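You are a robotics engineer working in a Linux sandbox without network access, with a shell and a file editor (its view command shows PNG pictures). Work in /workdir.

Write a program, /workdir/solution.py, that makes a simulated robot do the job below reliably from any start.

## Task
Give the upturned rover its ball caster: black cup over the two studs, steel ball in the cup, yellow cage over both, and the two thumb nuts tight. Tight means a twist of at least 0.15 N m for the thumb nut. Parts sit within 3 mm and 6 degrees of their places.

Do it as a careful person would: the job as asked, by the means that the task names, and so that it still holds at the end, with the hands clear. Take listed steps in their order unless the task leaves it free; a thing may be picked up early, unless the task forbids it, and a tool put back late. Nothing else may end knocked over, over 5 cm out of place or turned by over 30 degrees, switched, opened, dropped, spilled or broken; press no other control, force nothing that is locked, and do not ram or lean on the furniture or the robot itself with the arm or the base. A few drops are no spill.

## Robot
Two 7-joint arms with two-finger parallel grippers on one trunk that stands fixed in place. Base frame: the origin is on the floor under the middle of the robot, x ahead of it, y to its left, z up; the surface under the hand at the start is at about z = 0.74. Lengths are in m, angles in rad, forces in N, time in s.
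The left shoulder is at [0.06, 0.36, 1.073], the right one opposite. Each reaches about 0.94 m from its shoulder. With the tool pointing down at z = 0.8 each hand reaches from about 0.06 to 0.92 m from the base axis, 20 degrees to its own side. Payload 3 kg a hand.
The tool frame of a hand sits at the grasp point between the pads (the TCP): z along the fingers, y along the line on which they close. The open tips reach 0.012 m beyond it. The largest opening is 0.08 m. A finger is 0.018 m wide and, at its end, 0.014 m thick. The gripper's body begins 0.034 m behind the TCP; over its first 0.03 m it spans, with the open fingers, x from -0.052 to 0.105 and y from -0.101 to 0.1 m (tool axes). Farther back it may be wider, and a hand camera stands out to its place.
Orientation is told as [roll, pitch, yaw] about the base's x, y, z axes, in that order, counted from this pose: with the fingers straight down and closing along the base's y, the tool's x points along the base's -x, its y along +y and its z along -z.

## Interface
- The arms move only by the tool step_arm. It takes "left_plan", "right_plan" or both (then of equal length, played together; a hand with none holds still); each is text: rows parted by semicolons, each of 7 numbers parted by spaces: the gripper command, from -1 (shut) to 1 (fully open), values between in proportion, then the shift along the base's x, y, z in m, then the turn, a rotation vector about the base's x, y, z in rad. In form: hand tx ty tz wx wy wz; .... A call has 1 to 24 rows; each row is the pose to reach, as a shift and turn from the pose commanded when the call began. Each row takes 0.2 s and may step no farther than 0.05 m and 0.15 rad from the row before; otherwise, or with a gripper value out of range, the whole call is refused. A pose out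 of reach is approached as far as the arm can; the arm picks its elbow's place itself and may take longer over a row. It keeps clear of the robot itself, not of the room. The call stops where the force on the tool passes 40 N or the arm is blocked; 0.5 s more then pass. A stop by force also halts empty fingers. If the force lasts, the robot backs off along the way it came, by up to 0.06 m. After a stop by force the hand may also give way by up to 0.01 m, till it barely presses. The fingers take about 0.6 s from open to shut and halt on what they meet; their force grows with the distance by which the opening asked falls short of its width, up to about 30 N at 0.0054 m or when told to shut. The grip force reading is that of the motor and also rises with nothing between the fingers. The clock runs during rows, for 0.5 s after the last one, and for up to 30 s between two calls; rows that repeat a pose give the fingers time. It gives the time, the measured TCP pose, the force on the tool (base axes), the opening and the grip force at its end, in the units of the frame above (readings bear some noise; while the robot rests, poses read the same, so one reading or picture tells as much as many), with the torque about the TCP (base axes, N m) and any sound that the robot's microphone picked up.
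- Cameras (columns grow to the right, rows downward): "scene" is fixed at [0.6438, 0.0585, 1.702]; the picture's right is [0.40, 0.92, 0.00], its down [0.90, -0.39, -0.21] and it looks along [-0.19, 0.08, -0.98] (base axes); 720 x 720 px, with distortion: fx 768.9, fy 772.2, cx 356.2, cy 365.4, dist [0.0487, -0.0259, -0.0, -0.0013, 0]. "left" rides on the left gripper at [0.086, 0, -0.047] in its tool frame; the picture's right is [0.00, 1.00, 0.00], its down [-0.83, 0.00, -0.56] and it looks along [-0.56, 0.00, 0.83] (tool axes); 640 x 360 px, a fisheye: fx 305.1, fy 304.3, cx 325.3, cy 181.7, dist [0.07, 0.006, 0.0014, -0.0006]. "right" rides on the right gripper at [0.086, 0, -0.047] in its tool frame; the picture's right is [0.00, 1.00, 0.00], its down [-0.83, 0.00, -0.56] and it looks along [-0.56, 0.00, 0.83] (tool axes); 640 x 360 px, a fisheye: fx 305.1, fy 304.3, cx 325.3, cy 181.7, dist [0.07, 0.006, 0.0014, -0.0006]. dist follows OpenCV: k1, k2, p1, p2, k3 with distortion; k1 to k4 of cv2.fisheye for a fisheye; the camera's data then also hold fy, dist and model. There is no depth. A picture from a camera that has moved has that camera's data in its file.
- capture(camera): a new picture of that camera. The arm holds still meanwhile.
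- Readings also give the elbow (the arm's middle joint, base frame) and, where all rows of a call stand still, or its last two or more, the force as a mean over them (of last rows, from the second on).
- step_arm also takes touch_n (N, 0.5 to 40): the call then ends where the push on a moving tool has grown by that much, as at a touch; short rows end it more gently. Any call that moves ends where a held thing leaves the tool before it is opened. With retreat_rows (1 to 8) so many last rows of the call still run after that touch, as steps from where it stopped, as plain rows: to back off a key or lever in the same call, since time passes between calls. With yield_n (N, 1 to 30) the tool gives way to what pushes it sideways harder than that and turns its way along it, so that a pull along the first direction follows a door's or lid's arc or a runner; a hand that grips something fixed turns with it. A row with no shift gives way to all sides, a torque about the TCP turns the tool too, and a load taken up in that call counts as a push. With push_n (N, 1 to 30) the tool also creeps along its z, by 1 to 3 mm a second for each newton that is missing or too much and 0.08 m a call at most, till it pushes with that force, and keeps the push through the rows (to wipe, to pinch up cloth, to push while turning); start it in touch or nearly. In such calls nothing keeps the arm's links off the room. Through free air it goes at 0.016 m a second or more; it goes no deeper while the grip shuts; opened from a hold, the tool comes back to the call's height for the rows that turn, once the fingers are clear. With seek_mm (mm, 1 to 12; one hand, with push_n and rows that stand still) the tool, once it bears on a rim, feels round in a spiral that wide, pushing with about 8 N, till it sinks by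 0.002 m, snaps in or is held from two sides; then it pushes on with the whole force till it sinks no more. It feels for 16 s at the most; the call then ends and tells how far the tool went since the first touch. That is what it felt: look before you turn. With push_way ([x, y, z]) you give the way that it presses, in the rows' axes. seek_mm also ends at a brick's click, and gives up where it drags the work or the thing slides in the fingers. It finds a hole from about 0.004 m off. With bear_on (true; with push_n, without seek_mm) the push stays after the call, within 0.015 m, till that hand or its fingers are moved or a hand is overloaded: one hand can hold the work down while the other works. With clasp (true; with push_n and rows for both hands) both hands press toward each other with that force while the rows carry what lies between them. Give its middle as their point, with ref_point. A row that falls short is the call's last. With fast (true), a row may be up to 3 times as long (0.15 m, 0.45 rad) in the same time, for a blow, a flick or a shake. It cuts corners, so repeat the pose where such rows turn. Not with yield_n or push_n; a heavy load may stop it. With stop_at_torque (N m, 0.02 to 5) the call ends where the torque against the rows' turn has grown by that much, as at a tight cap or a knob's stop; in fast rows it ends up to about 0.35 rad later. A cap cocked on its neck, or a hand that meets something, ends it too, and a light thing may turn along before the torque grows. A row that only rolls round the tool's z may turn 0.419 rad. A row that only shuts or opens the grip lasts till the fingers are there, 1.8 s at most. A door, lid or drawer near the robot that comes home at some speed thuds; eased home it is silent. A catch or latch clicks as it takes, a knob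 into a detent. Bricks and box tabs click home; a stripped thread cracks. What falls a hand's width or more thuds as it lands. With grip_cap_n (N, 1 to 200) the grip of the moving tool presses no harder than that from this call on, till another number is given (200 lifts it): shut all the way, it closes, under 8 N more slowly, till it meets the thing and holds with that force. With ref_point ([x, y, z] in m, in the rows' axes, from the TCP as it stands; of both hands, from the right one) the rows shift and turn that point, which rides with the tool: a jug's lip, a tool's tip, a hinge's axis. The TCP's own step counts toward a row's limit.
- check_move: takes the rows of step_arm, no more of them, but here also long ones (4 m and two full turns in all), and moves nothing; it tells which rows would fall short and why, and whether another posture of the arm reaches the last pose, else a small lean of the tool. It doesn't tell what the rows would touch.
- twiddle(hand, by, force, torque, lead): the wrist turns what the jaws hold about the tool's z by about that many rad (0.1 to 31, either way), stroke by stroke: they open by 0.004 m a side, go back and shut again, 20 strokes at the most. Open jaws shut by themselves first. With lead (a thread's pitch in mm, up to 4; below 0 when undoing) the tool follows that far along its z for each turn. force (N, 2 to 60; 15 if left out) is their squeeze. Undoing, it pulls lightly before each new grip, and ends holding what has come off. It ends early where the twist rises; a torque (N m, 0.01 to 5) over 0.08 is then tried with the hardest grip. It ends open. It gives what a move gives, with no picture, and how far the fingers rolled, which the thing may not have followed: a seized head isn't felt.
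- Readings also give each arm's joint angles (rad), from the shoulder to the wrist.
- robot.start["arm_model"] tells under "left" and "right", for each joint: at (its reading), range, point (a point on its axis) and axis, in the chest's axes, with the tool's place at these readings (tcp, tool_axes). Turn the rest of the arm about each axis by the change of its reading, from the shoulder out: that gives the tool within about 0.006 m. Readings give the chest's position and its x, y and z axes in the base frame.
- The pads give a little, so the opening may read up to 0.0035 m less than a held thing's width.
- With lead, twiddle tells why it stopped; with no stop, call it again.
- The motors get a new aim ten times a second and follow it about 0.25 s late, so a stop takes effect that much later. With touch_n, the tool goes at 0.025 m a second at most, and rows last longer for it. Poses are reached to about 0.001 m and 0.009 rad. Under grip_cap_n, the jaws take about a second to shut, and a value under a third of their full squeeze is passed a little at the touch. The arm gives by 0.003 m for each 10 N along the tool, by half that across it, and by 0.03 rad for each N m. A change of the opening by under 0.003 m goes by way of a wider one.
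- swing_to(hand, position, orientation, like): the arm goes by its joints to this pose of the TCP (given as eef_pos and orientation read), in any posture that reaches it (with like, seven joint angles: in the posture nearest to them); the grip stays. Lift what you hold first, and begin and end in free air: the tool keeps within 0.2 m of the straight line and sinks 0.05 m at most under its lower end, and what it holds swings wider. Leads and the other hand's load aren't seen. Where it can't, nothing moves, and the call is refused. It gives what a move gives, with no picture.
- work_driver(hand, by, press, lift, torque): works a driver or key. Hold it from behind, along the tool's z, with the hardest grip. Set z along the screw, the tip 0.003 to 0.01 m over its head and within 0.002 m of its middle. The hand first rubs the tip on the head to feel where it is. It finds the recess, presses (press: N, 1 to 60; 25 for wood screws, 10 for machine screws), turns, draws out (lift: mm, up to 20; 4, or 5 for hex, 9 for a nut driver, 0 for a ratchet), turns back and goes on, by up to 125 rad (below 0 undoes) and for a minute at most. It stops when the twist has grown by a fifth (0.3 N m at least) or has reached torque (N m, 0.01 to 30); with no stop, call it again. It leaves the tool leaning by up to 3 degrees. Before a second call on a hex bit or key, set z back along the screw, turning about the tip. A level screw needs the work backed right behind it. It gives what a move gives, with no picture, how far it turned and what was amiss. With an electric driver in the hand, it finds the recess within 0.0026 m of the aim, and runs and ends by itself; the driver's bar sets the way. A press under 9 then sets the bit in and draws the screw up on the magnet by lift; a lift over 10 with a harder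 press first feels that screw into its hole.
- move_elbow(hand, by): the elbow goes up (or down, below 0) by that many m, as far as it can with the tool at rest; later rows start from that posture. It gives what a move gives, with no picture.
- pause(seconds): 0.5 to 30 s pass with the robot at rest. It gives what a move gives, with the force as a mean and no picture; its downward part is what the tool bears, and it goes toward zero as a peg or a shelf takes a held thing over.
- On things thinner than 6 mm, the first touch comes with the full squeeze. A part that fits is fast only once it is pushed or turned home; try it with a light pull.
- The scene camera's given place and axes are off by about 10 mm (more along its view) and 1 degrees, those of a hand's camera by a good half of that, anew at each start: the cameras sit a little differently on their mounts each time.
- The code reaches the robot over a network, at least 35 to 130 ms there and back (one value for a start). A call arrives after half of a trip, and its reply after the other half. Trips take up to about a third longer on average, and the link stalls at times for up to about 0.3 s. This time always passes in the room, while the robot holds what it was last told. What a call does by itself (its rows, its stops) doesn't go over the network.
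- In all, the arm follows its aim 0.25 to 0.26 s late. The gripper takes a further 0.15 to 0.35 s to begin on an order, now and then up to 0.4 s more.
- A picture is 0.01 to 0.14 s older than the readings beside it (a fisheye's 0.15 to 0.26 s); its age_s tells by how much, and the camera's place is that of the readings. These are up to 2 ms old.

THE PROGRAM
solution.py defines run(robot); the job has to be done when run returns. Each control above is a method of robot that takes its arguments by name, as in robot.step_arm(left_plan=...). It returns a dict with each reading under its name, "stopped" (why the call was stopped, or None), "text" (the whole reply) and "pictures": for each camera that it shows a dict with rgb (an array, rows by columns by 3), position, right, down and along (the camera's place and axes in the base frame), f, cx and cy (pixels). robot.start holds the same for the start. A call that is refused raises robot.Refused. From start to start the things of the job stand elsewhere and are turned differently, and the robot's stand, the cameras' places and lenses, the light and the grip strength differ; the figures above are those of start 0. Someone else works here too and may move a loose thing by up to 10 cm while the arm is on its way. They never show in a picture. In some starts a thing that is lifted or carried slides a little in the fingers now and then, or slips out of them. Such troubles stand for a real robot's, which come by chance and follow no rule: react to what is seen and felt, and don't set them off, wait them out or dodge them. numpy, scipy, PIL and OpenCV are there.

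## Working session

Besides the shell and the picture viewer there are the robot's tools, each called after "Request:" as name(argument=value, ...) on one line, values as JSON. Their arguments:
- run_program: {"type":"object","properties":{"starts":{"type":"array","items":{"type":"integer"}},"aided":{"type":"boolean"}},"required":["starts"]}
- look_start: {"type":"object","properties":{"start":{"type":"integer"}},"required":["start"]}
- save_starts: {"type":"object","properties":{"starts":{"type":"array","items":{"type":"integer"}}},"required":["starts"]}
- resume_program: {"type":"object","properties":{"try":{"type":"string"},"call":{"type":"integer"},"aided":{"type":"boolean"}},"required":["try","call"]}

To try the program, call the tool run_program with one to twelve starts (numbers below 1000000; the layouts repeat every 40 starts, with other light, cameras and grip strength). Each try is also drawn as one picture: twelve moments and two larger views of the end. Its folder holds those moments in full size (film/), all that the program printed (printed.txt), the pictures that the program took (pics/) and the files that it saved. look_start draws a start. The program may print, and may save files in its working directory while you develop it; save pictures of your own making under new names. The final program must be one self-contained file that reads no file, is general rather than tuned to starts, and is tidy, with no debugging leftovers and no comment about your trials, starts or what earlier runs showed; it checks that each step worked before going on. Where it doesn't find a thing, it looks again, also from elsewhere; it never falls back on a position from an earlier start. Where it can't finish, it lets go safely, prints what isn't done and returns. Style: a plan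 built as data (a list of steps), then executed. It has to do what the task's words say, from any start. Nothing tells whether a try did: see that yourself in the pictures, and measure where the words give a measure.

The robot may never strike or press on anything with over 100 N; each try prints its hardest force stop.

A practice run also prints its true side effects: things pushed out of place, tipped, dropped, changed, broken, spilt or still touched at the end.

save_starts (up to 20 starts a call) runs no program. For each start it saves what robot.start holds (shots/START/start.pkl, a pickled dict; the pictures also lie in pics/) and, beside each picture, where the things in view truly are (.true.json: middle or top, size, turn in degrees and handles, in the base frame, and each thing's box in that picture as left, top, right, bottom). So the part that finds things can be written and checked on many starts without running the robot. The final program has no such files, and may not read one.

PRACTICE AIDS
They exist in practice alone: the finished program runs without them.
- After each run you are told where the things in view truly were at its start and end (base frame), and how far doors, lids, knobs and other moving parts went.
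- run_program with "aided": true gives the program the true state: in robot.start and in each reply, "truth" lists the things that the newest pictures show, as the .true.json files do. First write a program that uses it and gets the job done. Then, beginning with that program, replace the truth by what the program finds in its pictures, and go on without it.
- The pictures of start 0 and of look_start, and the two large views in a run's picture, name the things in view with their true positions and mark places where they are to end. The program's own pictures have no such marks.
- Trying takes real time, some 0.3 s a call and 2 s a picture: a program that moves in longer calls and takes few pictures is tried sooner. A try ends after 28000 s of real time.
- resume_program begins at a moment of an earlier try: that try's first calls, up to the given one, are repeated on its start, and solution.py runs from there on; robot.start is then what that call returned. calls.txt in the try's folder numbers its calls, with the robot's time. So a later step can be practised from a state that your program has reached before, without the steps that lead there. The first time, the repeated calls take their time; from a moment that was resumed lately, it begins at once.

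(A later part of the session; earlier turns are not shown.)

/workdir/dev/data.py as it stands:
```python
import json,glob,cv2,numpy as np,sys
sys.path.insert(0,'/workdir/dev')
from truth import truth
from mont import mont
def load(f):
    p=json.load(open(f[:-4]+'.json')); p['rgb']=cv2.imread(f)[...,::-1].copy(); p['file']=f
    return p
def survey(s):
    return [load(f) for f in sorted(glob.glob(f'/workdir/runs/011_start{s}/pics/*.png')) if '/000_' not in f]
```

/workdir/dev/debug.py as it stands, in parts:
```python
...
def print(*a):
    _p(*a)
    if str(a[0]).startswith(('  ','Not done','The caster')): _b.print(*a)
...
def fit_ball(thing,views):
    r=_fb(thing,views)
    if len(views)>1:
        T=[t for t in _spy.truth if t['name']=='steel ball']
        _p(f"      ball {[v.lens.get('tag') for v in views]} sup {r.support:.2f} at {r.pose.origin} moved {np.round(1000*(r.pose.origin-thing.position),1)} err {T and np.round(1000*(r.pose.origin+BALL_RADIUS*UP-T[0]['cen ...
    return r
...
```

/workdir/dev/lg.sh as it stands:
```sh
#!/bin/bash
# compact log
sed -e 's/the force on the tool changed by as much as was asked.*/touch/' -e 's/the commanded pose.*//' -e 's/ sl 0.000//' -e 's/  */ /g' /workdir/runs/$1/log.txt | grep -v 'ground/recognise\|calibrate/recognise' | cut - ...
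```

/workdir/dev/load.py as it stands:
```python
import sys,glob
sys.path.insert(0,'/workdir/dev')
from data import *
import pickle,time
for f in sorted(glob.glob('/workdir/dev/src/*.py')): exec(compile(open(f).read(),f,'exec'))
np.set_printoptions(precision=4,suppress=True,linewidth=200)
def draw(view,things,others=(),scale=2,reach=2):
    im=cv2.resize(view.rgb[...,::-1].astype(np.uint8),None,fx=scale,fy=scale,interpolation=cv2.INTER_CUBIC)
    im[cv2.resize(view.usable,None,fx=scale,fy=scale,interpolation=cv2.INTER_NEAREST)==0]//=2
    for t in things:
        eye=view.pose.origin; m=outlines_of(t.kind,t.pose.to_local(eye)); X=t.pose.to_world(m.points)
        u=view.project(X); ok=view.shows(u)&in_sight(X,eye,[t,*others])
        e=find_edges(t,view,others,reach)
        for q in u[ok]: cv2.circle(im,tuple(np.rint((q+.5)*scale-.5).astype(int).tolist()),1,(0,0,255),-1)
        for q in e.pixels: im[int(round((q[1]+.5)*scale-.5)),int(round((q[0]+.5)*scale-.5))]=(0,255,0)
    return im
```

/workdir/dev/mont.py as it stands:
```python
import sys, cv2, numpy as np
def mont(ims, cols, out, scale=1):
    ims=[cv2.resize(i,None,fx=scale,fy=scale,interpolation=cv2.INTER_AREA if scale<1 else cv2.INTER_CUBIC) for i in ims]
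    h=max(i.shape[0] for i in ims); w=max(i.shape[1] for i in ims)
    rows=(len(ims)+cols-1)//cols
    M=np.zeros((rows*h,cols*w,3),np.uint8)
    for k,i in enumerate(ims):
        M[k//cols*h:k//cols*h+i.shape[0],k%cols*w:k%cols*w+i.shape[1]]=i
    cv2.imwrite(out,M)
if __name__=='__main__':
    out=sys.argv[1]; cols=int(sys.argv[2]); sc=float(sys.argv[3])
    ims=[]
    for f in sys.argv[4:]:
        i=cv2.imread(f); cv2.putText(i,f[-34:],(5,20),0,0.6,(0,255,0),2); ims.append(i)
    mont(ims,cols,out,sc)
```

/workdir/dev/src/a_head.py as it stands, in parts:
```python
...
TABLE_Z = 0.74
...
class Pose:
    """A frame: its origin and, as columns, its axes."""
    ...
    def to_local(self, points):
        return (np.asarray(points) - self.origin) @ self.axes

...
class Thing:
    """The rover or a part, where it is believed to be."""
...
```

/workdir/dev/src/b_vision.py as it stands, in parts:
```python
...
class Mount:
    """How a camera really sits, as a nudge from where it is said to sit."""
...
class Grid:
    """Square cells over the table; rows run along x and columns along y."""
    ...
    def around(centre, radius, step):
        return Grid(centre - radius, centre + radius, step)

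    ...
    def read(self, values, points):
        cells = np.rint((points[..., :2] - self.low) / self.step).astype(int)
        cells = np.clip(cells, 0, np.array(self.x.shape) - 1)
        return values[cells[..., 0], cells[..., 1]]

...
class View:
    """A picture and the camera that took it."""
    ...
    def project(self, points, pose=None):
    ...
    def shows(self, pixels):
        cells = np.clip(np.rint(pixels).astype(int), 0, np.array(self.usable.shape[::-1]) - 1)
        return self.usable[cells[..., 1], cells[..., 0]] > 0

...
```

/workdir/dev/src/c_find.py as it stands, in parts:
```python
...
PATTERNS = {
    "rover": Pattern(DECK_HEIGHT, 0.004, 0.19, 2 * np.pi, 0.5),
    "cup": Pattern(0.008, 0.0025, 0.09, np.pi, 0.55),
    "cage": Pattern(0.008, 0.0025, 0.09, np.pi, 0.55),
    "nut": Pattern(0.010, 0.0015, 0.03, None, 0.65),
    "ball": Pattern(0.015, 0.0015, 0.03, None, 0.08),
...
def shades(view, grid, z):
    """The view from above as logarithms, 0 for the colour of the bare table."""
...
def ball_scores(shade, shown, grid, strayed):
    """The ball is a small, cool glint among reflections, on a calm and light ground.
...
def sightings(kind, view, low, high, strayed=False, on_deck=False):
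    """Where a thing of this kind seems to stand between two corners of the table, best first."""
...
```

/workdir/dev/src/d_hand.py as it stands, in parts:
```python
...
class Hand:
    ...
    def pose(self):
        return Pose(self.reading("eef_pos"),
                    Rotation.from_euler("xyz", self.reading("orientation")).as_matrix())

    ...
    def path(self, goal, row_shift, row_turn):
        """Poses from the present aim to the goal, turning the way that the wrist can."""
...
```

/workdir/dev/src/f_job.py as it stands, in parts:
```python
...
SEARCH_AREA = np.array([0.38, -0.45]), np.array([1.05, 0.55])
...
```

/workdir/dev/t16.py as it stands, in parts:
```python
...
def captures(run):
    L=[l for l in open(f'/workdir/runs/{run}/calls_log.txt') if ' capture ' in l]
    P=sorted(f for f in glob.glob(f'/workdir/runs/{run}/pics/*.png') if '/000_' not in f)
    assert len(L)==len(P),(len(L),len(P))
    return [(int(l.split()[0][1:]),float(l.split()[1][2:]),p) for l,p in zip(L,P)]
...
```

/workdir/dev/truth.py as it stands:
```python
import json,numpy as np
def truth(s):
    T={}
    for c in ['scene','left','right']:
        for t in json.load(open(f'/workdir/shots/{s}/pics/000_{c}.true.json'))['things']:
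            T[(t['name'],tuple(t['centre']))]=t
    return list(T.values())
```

```bash
cd /workdir && dev/lg.sh 036_start141 170 | awk '/put the ball/{f=1} f' | grep -v "tilted/\|trim_rover\|rover_in\|recognise rover" | head -40; echo; dev/lg.sh 036_start140 170 | awk '/put the ball/{f=1} /put the cage/{f=0} f' | grep -v "tilted/\|trim_rover\|rover_in" | head -30; echo; grep -n "force" runs/036_start143/calls_log.txt | grep -v "changed by as much" | cut -c1-400; cat dev/fv.py | head -60
```

```text
put the ball in the cup
 fit recognise/recognise cage ['143l'] sup 0.95 at [0.7126 0.2494 0.7404] yaw 1.599 moved [ 0.1 -1. -2.1]
 grasp #91 ball left cost 14.7 crowd 14.5 yaw 1.31 lean -0.00 direct True
 ball ['143l', '152l'] sup 0.22 at [0.7633 0.3353 0.7505] moved [-8.2 -7.3 8. ] err []
 the ball is not where it was
 fit recognise/recognise cage ['160l'] sup 0.91 at [0.7128 0.2496 0.7406] yaw 1.599 moved [ 0. -0.9 -1.9]
 grasp #101 ball left cost 13.2 crowd 13.1 yaw -0.79 lean -0.00 direct True
 ball ['160l', '168l'] sup 0.34 at [0.7727 0.3478 0.747 ] moved [1.4 1.1 4.5] err []
 the ball is not where it was
 fit recognise/recognise cage ['175l'] sup 0.97 at [0.7125 0.2498 0.7406] yaw 1.599 moved [ 0.1 -0.9 -1.9]
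 grasp #111 ball left cost 14.1 crowd 13.8 yaw 1.57 lean -0.00 direct True
 ball ['175l', '185l'] sup 0.11 at [0.7749 0.3378 0.74 ] moved [ 2.6 -5.2 -2.5] err []
 the ball is not where it was
 no ball is to be seen
 fit recognise/recognise cage ['326l'] sup 0.93 at [0.7125 0.2498 0.7405] yaw 1.598 moved [ 0. -1. -2.]
 grasp #201 ball left cost 13.6 crowd 13.4 yaw 1.57 lean -0.00 direct True
 ball ['326l', '336l'] sup 0.09 at [0.774 0.3419 0.74 ] moved [ 2.6 -4.7 -2.5] err []
 the ball is not where it was
 no ball is to be seen
 fit recognise/recognise cage ['538l'] sup 0.94 at [0.7125 0.2495 0.7404] yaw 1.600 moved [ 0.1 -1.1 -2.1]
 grasp #315 ball left cost 4.6 crowd 4.4 yaw -1.05 lean -0.00 direct True
 ball ['538l', '547l'] sup 0.37 at [0.7766 0.3485 0.7455] moved [5.5 2.2 3. ] err []
 #321 t=550.2 ["stopped in row 3 (left hand): touch
 the hand touched something beside the ball; choosing another grasp
 fit recognise/recognise cage ['563l'] sup 0.96 at [0.7125 0.2496 0.7405] yaw 1.599 moved [ 0.2 -0.9 -2. ]
 grasp #331 ball left cost 14.2 crowd 14.0 yaw 1.31 lean -0.00 direct True
 ball ['563l', '573l'] sup 0.23 at [0.7616 0.3442 0.745 ] moved [-10.3 -2.2 2.5] err []
 the ball is not where it was
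 fit recognise/recognise cage ['649l'] sup 0.93 at [0.7126 0.2493 0.7402] yaw 1.599 moved [ 0.3 -1.2 -2.3]
 grasp #375 ball left cost 12.0 crowd 11.9 yaw -0.79 lean -0.00 direct True
 ball ['649l', '659l'] sup 0.30 at [0.7728 0.3442 0.7475] moved [ 1.9 -1.9 5. ] err []
 the ball is not where it was
== #379 t=659.5
let go
== #382 t=663.2
leave the rover where it stood
== #382 t=663.2
take the hands away
Not done: put the ball in the cup; put the cage over both; put the first nut on its stud; tighten the first nut; put the second nut on its stud; tighten the second nut
end 383 667.2

put the ball in the cup
 fit recognise/recognise rover ['174r'] sup 0.91 at [ 0.722 -0.1858 0.79 ] yaw -1.402 moved [ 0.8 -0.6 0. ]
 no ball is to be seen
 fit recognise/recognise rover ['228r'] sup 0.88 at [ 0.7219 -0.1856 0.79 ] yaw -1.403 moved [ 0.9 -0.7 -0. ]
 no ball is to be seen
 fit recognise/recognise rover ['285r'] sup 0.90 at [ 0.722 -0.1859 0.79 ] yaw -1.402 moved [ 0.9 -0.8 0. ]
 no ball is to be seen
 fit recognise/recognise rover ['360r'] sup 0.90 at [ 0.7221 -0.1854 0.79 ] yaw -1.402 moved [ 0.9 -0.7 0. ]
 no ball is to be seen
 fit recognise/recognise rover ['420r'] sup 0.89 at [ 0.722 -0.1856 0.79 ] yaw -1.403 moved [ 0.7 -0.8 0. ]
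 fit recognise/recognise cage ['466r'] sup 0.77 at [0.7234 0.1787 0.7434] yaw 1.672 moved [0.5 0. 0.9]
 fit recognise/recognise nut ['466r'] sup 0.93 at [0.6219 0.209 0.7402] yaw -0.000 moved [ 0.4 1.5 -2.3]
 grasp #272 ball right cost 0.2 crowd 0.1 yaw 1.57 lean -0.00 direct True
 ball ['466r', '474r'] sup 0.79 at [0.6364 0.1344 0.7405] moved [ 0.2 -0.4 -2. ] err []
 #293 t=497.0 ["stopped in row 10 (right hand): touch
== #297 t=500.6

220:#220 t=350.8 step_arm {'touch_n': 4.0} left rows=8 p=[0.5362, 0.2842, 0.7526] o=[0.0, -0.002, -0.005] F=[-0.3, 1.0, -0.4] T=[0.05, -0.01, -0.01] w=0.0358 J=[0.033, 0.496, 0.094, 2.407, -0.188, 0.244, 0.293] E=[0.284, 0.3409, 1.3116] ['stops so far: 1, the hardest at 40 N', 'stopped in row 8 (left hand): the force on the tool passed its limit at 40 N (the readings are from after the stop); the 
from load import *
import gzip
def fits(run): return pickle.load(gzip.open(f'/workdir/runs/{run}/fits.pkl.gz'))
def getview(run,v):
    tag,pos,err,bits=v
    cam={'l':'left','r':'right','s':'scene'}[tag[-1]]
    L=sorted(f for f in glob.glob(f'/workdir/runs/{run}/pics/*_{cam}.json') )
    d=[np.linalg.norm(np.array(json.load(open(f))['position'])-pos) for f in L]
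    best=(0,load(L[int(np.argmin(d))][:-5]+'.png'))
    m=Mount(); m.error=err.copy(); m.calibrated=True
    V=View(best[1],m); V.usable=np.unpackbits(bits)[:V.usable.size].reshape(V.usable.shape)
    return V
def case(run,f):
    views=[getview(run,v) for v in f['views']]
    if f["who"]=="calibrate":
        for v in views[1:]: v.mount=views[0].mount
    return Thing(f['kind'],Pose(*f['pose'])),views,[Thing(k,Pose(o,a)) for k,o,a in f['others']]
def truepose(f):
    def tp(t):
        p=Pose.turned(t['centre'],np.radians(t.get('yaw',0)))
        return Pose(at_height(p.to_world([0,-.056,0]),.79) if f['kind']=='rover' else at_height(p.origin,t['foot_top_z'][0]),p.axes)
    return min(map(tp,f['truth']),key=lambda p:np.linalg.norm(p.origin-f['pose'][0])) if f['truth'] else None
def crop(view,thing,others=(),half=60,scale=4,over=True):
    im=draw(view,[thing] if over else [],others,scale)
    c=view.project(thing.position+0.01*UP)*scale
    M=np.float32([[1,0,half*scale-c[0]],[0,1,half*scale-c[1]]])
    return cv2.warpAffine(im,M,(2*half*scale,2*half*scale))
```

```bash
cd /workdir/dev && cat load.py && ls ../shots | wc -l && cat > t22.py <<'E'
from fv import *
import sys
def show(run,ball,maxn=12):
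    ball=np.array(ball); tiles=[]
    for f in sorted(glob.glob(f'/workdir/runs/{run}/pics/*.png')):
        p=load(f); v=View(p,Mount())
        px=v.project(ball)
        if not v.shows(px[None])[0] or v.pose.to_local(ball)[2]<0.05: continue
        rng=np.linalg.norm(v.pose.origin-ball)
        if 'scene' not in f and rng>0.45: continue
        S=sightings('ball',v,*SEARCH_AREA)
        pat=PATTERNS['ball']; grid=Grid.around(ball,0.09,pat.step)
        sh,shown=shades(v,grid,TABLE_Z+pat.height); sc,_=ball_scores(sh,shown,grid,False)
        near=np.hypot(grid.x-ball[0],grid.y-ball[1])<0.035
        c=np.unravel_index(np.where(near,sc,-9).argmax(),sc.shape)
        r=fit_ball(Thing('ball',Pose([grid.x[c],grid.y[c],TABLE_Z+0.0025])),[v])
        print(f[-14:],f'rng {rng:.2f} near score {sc[c]:.2f} sup {r.support:.2f} at {np.round(r.pose.origin,3)} |',[(round(s.score,2),np.round(s.pose.origin[:2],3).tolist()) for s in S])
        h=int(0.05*v.lens['f']/rng); M=np.float32([[100/h,0,100-px[0]*100/h],[0,100/h,100-px[1]*100/h]])
        t=cv2.warpAffine(v.rgb,M,(200,200),flags=cv2.INTER_CUBIC); cv2.putText(t,f[-14:-4],(2,14),0,0.45,(255,0,0),1); tiles.append(t)
        if len(tiles)>=maxn: break
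    return tiles
T=show('036_start141',[0.545,0.137,0.758],6)+show('036_start140',[0.638,0.135,0.753],6)+show('036_start141',[0.772,0.345,0.753],6)
while len(T)%6: T.append(0*T[0])
cv2.imwrite('/tmp/o.png',np.vstack([np.hstack(T[i:i+6]) for i in range(0,len(T),6)])[...,::-1].clip(0,255).astype(np.uint8))
E
python3 t22.py
```

```text
import sys,glob
sys.path.insert(0,'/workdir/dev')
from data import *
import pickle,time
for f in sorted(glob.glob('/workdir/dev/src/*.py')): exec(compile(open(f).read(),f,'exec'))
np.set_printoptions(precision=4,suppress=True,linewidth=200)
def draw(view,things,others=(),scale=2,reach=2):
    im=cv2.resize(view.rgb[...,::-1].astype(np.uint8),None,fx=scale,fy=scale,interpolation=cv2.INTER_CUBIC)
    im[cv2.resize(view.usable,None,fx=scale,fy=scale,interpolation=cv2.INTER_NEAREST)==0]//=2
    for t in things:
        eye=view.pose.origin; m=outlines_of(t.kind,t.pose.to_local(eye)); X=t.pose.to_world(m.points)
        u=view.project(X); ok=view.shows(u)&in_sight(X,eye,[t,*others])
        e=find_edges(t,view,others,reach)
        for q in u[ok]: cv2.circle(im,tuple(np.rint((q+.5)*scale-.5).astype(int).tolist()),1,(0,0,255),-1)
        for q in e.pixels: im[int(round((q[1]+.5)*scale-.5)),int(round((q[0]+.5)*scale-.5))]=(0,255,0)
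    return im
40
s/000_left.png rng 0.31 near score 0.16 sup 0.44 at [0.549 0.145 0.742] | [(0.93, [1.017, 0.44])]
/000_scene.png rng 0.99 near score 0.20 sup 0.88 at [0.563 0.138 0.742] | []
/003_scene.png rng 0.99 near score 0.10 sup 0.84 at [0.563 0.138 0.742] | [(0.97, [0.563, 0.138])]
/007_right.png rng 0.39 near score -0.01 sup 0.07 at [0.577 0.16  0.742] | []
/014_right.png rng 0.31 near score 0.00 sup 0.07 at [0.578 0.152 0.742] | []
/018_right.png rng 0.35 near score 0.04 sup 0.94 at [0.537 0.126 0.742] | [(0.91, [0.703, 0.17]), (0.89, [0.606, 0.103])]
s/000_left.png rng 0.38 near score 0.14 sup 0.63 at [0.639 0.129 0.742] | [(1.04, [0.964, -0.41])]
/000_scene.png rng 0.99 near score 0.01 sup 0.88 at [0.638 0.131 0.742] | []
/003_scene.png rng 0.99 near score -0.02 sup 0.09 at [0.641 0.159 0.742] | []
/015_right.png rng 0.38 near score -0.10 sup 0.29 at [0.666 0.121 0.742] | []
s/030_left.png rng 0.27 near score 0.06 sup 0.80 at [0.637 0.13  0.742] | [(0.86, [0.924, -0.167])]
s/034_left.png rng 0.21 near score 0.00 sup 0.16 at [0.613 0.125 0.742] | []
s/000_left.png rng 0.45 near score -0.01 sup 0.33 at [0.794 0.383 0.742] | [(0.93, [1.017, 0.44])]
/000_scene.png rng 1.10 near score 0.00 sup 0.54 at [0.758 0.373 0.742] | []
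/003_scene.png rng 1.10 near score 0.00 sup 0.57 at [0.757 0.373 0.742] | [(0.97, [0.563, 0.138])]
s/030_left.png rng 0.34 near score 0.00 sup 0.37 at [0.797 0.323 0.742] | [(1.24, [0.544, 0.135]), (0.9, [0.727, -0.148])]
s/034_left.png rng 0.36 near score -0.40 sup 0.26 at [0.797 0.362 0.742] | [(0.88, [0.96, 0.344])]
s/038_left.png rng 0.38 near score -0.37 sup 0.45 at [0.814 0.357 0.742] | []
```

View /tmp/o.png

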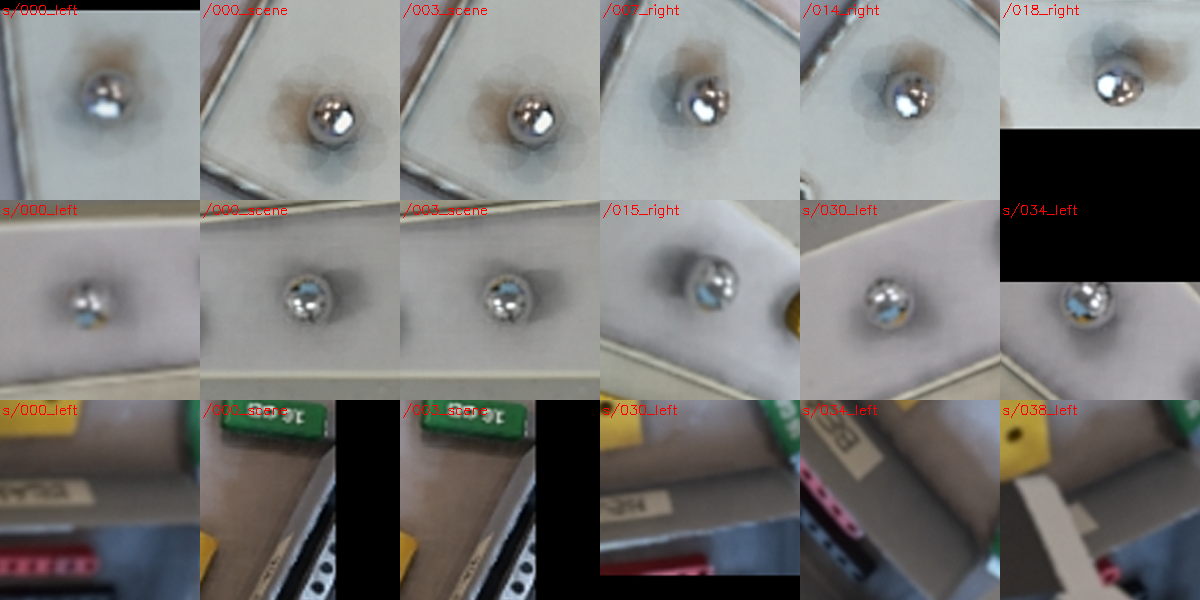

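Request:
save_starts(starts=[200,201,202,203,204,205,206,207,208,209,210,211,212,213,214,215,216,217,218,219])

```text
shots/200: start.pkl, pics/000_scene.true.json, pics/000_right.true.json, pics/000_left.true.json
shots/201: start.pkl, pics/000_scene.true.json, pics/000_right.true.json, pics/000_left.true.json
shots/202: start.pkl, pics/000_scene.true.json, pics/000_right.true.json, pics/000_left.true.json
shots/203: start.pkl, pics/000_scene.true.json, pics/000_right.true.json, pics/000_left.true.json
shots/204: start.pkl, pics/000_scene.true.json, pics/000_right.true.json, pics/000_left.true.json
shots/205: start.pkl, pics/000_scene.true.json, pics/000_right.true.json, pics/000_left.true.json
shots/206: start.pkl, pics/000_scene.true.json, pics/000_right.true.json, pics/000_left.true.json
shots/207: start.pkl, pics/000_scene.true.json, pics/000_right.true.json, pics/000_left.true.json
shots/208: start.pkl, pics/000_scene.true.json, pics/000_right.true.json, pics/000_left.true.json
shots/209: start.pkl, pics/000_scene.true.json, pics/000_right.true.json, pics/000_left.true.json
shots/210: start.pkl, pics/000_scene.true.json, pics/000_right.true.json, pics/000_left.true.json
shots/211: start.pkl, pics/000_scene.true.json, pics/000_right.true.json, pics/000_left.true.json
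shots/212: start.pkl, pics/000_scene.true.json, pics/000_right.true.json, pics/000_left.true.json
shots/213: start.pkl, pics/000_scene.true.json, pics/000_right.true.json, pics/000_left.true.json
shots/214: start.pkl, pics/000_scene.true.json, pics/000_right.true.json, pics/000_left.true.json
shots/215: start.pkl, pics/000_scene.true.json, pics/000_right.true.json, pics/000_left.true.json
shots/216: start.pkl, pics/000_scene.true.json, pics/000_right.true.json, pics/000_left.true.json
shots/217: start.pkl, pics/000_scene.true.json, pics/000_right.true.json, pics/000_left.true.json
shots/218: start.pkl, pics/000_scene.true.json, pics/000_right.true.json, pics/000_left.true.json
shots/219: start.pkl, pics/000_scene.true.json, pics/000_right.true.json, pics/000_left.true.json
```

```bash
cd /workdir && cat dev/data.py; ls runs | wc -l; ls runs/*/pics/*.png | wc -l; du -sh runs; df -h . | tail -1
```

```text
import json,glob,cv2,numpy as np,sys
sys.path.insert(0,'/workdir/dev')
from truth import truth
from mont import mont
def load(f):
    p=json.load(open(f[:-4]+'.json')); p['rgb']=cv2.imread(f)[...,::-1].copy(); p['file']=f
    return p
def survey(s):
    return [load(f) for f in sorted(glob.glob(f'/workdir/runs/011_start{s}/pics/*.png')) if '/000_' not in f]
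143
5888
2.5G	runs
/dev/vda        252G  4.2G   77G   6% /
```

Request:
save_starts(starts=[220,221,222,223,224,225,226,227,228,229,230,231,232,233,234,235,236,237,238,239])

```text
shots/220: start.pkl, pics/000_scene.true.json, pics/000_right.true.json, pics/000_left.true.json
shots/221: start.pkl, pics/000_scene.true.json, pics/000_right.true.json, pics/000_left.true.json
shots/222: start.pkl, pics/000_scene.true.json, pics/000_right.true.json, pics/000_left.true.json
shots/223: start.pkl, pics/000_scene.true.json, pics/000_right.true.json, pics/000_left.true.json
shots/224: start.pkl, pics/000_scene.true.json, pics/000_right.true.json, pics/000_left.true.json
shots/225: start.pkl, pics/000_scene.true.json, pics/000_right.true.json, pics/000_left.true.json
shots/226: start.pkl, pics/000_scene.true.json, pics/000_right.true.json, pics/000_left.true.json
shots/227: start.pkl, pics/000_scene.true.json, pics/000_right.true.json, pics/000_left.true.json
shots/228: start.pkl, pics/000_scene.true.json, pics/000_right.true.json, pics/000_left.true.json
shots/229: start.pkl, pics/000_scene.true.json, pics/000_right.true.json, pics/000_left.true.json
shots/230: start.pkl, pics/000_scene.true.json, pics/000_right.true.json, pics/000_left.true.json
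shots/231: start.pkl, pics/000_scene.true.json, pics/000_right.true.json, pics/000_left.true.json
shots/232: start.pkl, pics/000_scene.true.json, pics/000_right.true.json, pics/000_left.true.json
shots/233: start.pkl, pics/000_scene.true.json, pics/000_right.true.json, pics/000_left.true.json
shots/234: start.pkl, pics/000_scene.true.json, pics/000_right.true.json, pics/000_left.true.json
shots/235: start.pkl, pics/000_scene.true.json, pics/000_right.true.json, pics/000_left.true.json
shots/236: start.pkl, pics/000_scene.true.json, pics/000_right.true.json, pics/000_left.true.json
shots/237: start.pkl, pics/000_scene.true.json, pics/000_right.true.json, pics/000_left.true.json
shots/238: start.pkl, pics/000_scene.true.json, pics/000_right.true.json, pics/000_left.true.json
shots/239: start.pkl, pics/000_scene.true.json, pics/000_right.true.json, pics/000_left.true.json
```

Request:
save_starts(starts=[240,241,242,243,244,245,246,247,248,249,250,251,252,253,254,255,256,257,258,259])

```text
shots/240: start.pkl, pics/000_scene.true.json, pics/000_right.true.json, pics/000_left.true.json
shots/241: start.pkl, pics/000_scene.true.json, pics/000_right.true.json, pics/000_left.true.json
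shots/242: start.pkl, pics/000_scene.true.json, pics/000_right.true.json, pics/000_left.true.json
shots/243: start.pkl, pics/000_scene.true.json, pics/000_right.true.json, pics/000_left.true.json
shots/244: start.pkl, pics/000_scene.true.json, pics/000_right.true.json, pics/000_left.true.json
shots/245: start.pkl, pics/000_scene.true.json, pics/000_right.true.json, pics/000_left.true.json
shots/246: start.pkl, pics/000_scene.true.json, pics/000_right.true.json, pics/000_left.true.json
shots/247: start.pkl, pics/000_scene.true.json, pics/000_right.true.json, pics/000_left.true.json
shots/248: start.pkl, pics/000_scene.true.json, pics/000_right.true.json, pics/000_left.true.json
shots/249: start.pkl, pics/000_scene.true.json, pics/000_right.true.json, pics/000_left.true.json
shots/250: start.pkl, pics/000_scene.true.json, pics/000_right.true.json, pics/000_left.true.json
shots/251: start.pkl, pics/000_scene.true.json, pics/000_right.true.json, pics/000_left.true.json
shots/252: start.pkl, pics/000_scene.true.json, pics/000_right.true.json, pics/000_left.true.json
shots/253: start.pkl, pics/000_scene.true.json, pics/000_right.true.json, pics/000_left.true.json
shots/254: start.pkl, pics/000_scene.true.json, pics/000_right.true.json, pics/000_left.true.json
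shots/255: start.pkl, pics/000_scene.true.json, pics/000_right.true.json, pics/000_left.true.json
shots/256: start.pkl, pics/000_scene.true.json, pics/000_right.true.json, pics/000_left.true.json
shots/257: start.pkl, pics/000_scene.true.json, pics/000_right.true.json, pics/000_left.true.json
shots/258: start.pkl, pics/000_scene.true.json, pics/000_right.true.json, pics/000_left.true.json
shots/259: start.pkl, pics/000_scene.true.json, pics/000_right.true.json, pics/000_left.true.json
```

Request:
save_starts(starts=[260,261,262,263,264,265,266,267,268,269,270,271,272,273,274,275,276,277,278,279])

```text
shots/260: start.pkl, pics/000_scene.true.json, pics/000_right.true.json, pics/000_left.true.json
shots/261: start.pkl, pics/000_scene.true.json, pics/000_right.true.json, pics/000_left.true.json
shots/262: start.pkl, pics/000_scene.true.json, pics/000_right.true.json, pics/000_left.true.json
shots/263: start.pkl, pics/000_scene.true.json, pics/000_right.true.json, pics/000_left.true.json
shots/264: start.pkl, pics/000_scene.true.json, pics/000_right.true.json, pics/000_left.true.json
shots/265: start.pkl, pics/000_scene.true.json, pics/000_right.true.json, pics/000_left.true.json
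shots/266: start.pkl, pics/000_scene.true.json, pics/000_right.true.json, pics/000_left.true.json
shots/267: start.pkl, pics/000_scene.true.json, pics/000_right.true.json, pics/000_left.true.json
shots/268: start.pkl, pics/000_scene.true.json, pics/000_right.true.json, pics/000_left.true.json
shots/269: start.pkl, pics/000_scene.true.json, pics/000_right.true.json, pics/000_left.true.json
shots/270: start.pkl, pics/000_scene.true.json, pics/000_right.true.json, pics/000_left.true.json
shots/271: start.pkl, pics/000_scene.true.json, pics/000_right.true.json, pics/000_left.true.json
shots/272: start.pkl, pics/000_scene.true.json, pics/000_right.true.json, pics/000_left.true.json
shots/273: start.pkl, pics/000_scene.true.json, pics/000_right.true.json, pics/000_left.true.json
shots/274: start.pkl, pics/000_scene.true.json, pics/000_right.true.json, pics/000_left.true.json
shots/275: start.pkl, pics/000_scene.true.json, pics/000_right.true.json, pics/000_left.true.json
shots/276: start.pkl, pics/000_scene.true.json, pics/000_right.true.json, pics/000_left.true.json
shots/277: start.pkl, pics/000_scene.true.json, pics/000_right.true.json, pics/000_left.true.json
shots/278: start.pkl, pics/000_scene.true.json, pics/000_right.true.json, pics/000_left.true.json
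shots/279: start.pkl, pics/000_scene.true.json, pics/000_right.true.json, pics/000_left.true.json
```

```bash
cd /workdir && cat dev/truth.py; python3 -c "
import json
t=json.load(open('shots/200/pics/000_scene.true.json')); t=t if isinstance(t,list) else t.get('things',t)
print([x for x in t if 'ball' in x['name']])"; ls runs | cut -c1-3 | uniq -c | tr '\n' ' '; ls runs/036_start141/pics | head -8; cat runs/036_start141/pics/007_right.json | tr -d ' \n' | cut -c1-500
```

```text
import json,numpy as np
def truth(s):
    T={}
    for c in ['scene','left','right']:
        for t in json.load(open(f'/workdir/shots/{s}/pics/000_{c}.true.json'))['things']:
            T[(t['name'],tuple(t['centre']))]=t
    return list(T.values())
[{'name': 'steel ball', 'centre': [0.719, 0.167, 0.753], 'size': [0.025, 0.025, 0.025], 'yaw': -4.0, 'tilt': 0, 'foot_top_z': [0.74, 0.765], 'box': [450, 491, 469, 511]}]
      1 003       1 004       1 005       1 006       1 007       1 008       1 009       1 010      12 011       4 012      12 013       4 014       8 015       8 016       1 017       1 018       1 019       8 020       1 021       8 022       8 023       6 024       8 025       1 026       4 027       3 028       8 029       1 030       1 031       1 032      12 033       1 034       1 035      12 036 000_left.json
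000_left.png
000_right.json
000_right.png
000_scene.json
000_scene.png
003_scene.json
003_scene.png
{"position":[0.6187,-0.0993,1.0603],"right":[-0.4265,0.9044,0.0008],"down":[0.8868,0.4181,0.1969],"along":[0.1777,0.0846,-0.9804],"f":305.1,"cx":325.3,"cy":181.7,"fy":304.3,"dist":[0.07,0.006,0.0014,-0.0006],"model":"fisheye","age_s":0.255}
```

```bash
cd /workdir/dev && cat > ballset.py <<'E'
from fv import *
import re,os
def ballpos(s): return np.array([t for t in truth(s%40) if t['name']=='steel ball'][0]['centre']) if any(t['name']=='steel ball' for t in truth(s%40)) else None
def build():
    out=[]
    for d in sorted(glob.glob('/workdir/shots/*')):
        s=int(d.split('/')[-1]); b=[t for t in truth(s) if t['name']=='steel ball']
        if not b: continue
        for c in ('scene','left','right'): out.append((f'{d}/pics/000_{c}.png',np.array(b[0]['centre']),s))
    seen=set()
    for d in sorted(glob.glob('/workdir/runs/0*'),reverse=True):
        n=int(d.split('/')[-1][:3]); s=int(d.split('start')[-1])
        if n not in (11,13,15,16,20,22,23,25,29,33,36) and n<37 or s in seen: continue
        b=ballpos(s)
        if b is None: continue
        F=[f for f in sorted(glob.glob(d+'/pics/*.png')) if '/000_' not in f]
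        if n!=11 and s!=141:
            if not os.path.exists(d+'/log.txt'): continue
            m=re.search(r"ball \[.*?\] sup \S+ at \[(.*?)\]",open(d+'/log.txt').read())
            if not m or np.linalg.norm(np.array(m.group(1).split(),float)[:2]-b[:2])>0.008: continue
            G=[]
            for f in F:
                if np.linalg.norm(np.array(json.load(open(f[:-4]+'.json'))['position'])-b)<0.15: break
                G.append(f)
            F=G
        seen.add(s)
        out+=[(f,b,s) for f in F[:40]]
    return out
if __name__=='__main__':
    D=build(); pickle.dump(D,open('/tmp/ballset.pkl','wb')); print(len(D),len({d[2] for d in D}))
    rng=np.random.default_rng(0); T=[]
    for i in rng.permutation(len(D)):
        f,ball,s=D[i]; v=View(load(f),Mount()); px=v.project(ball); r=np.linalg.norm(v.pose.origin-ball)
        if not v.shows(px[None])[0] or ('scene' not in f and r>0.42): continue
        h=0.035*v.lens['f']/r; M=np.float32([[40/h,0,40-px[0]*40/h],[0,40/h,40-px[1]*40/h]])
        T.append(cv2.warpAffine(v.rgb,M,(80,80),flags=cv2.INTER_CUBIC))
        if len(T)==150: break
    cv2.imwrite('/tmp/o.png',np.vstack([np.hstack(T[i:i+15]) for i in range(0,len(T),15)])[...,::-1].clip(0,255).astype(np.uint8))
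E
python3 ballset.py
```

```text
1572 155
```

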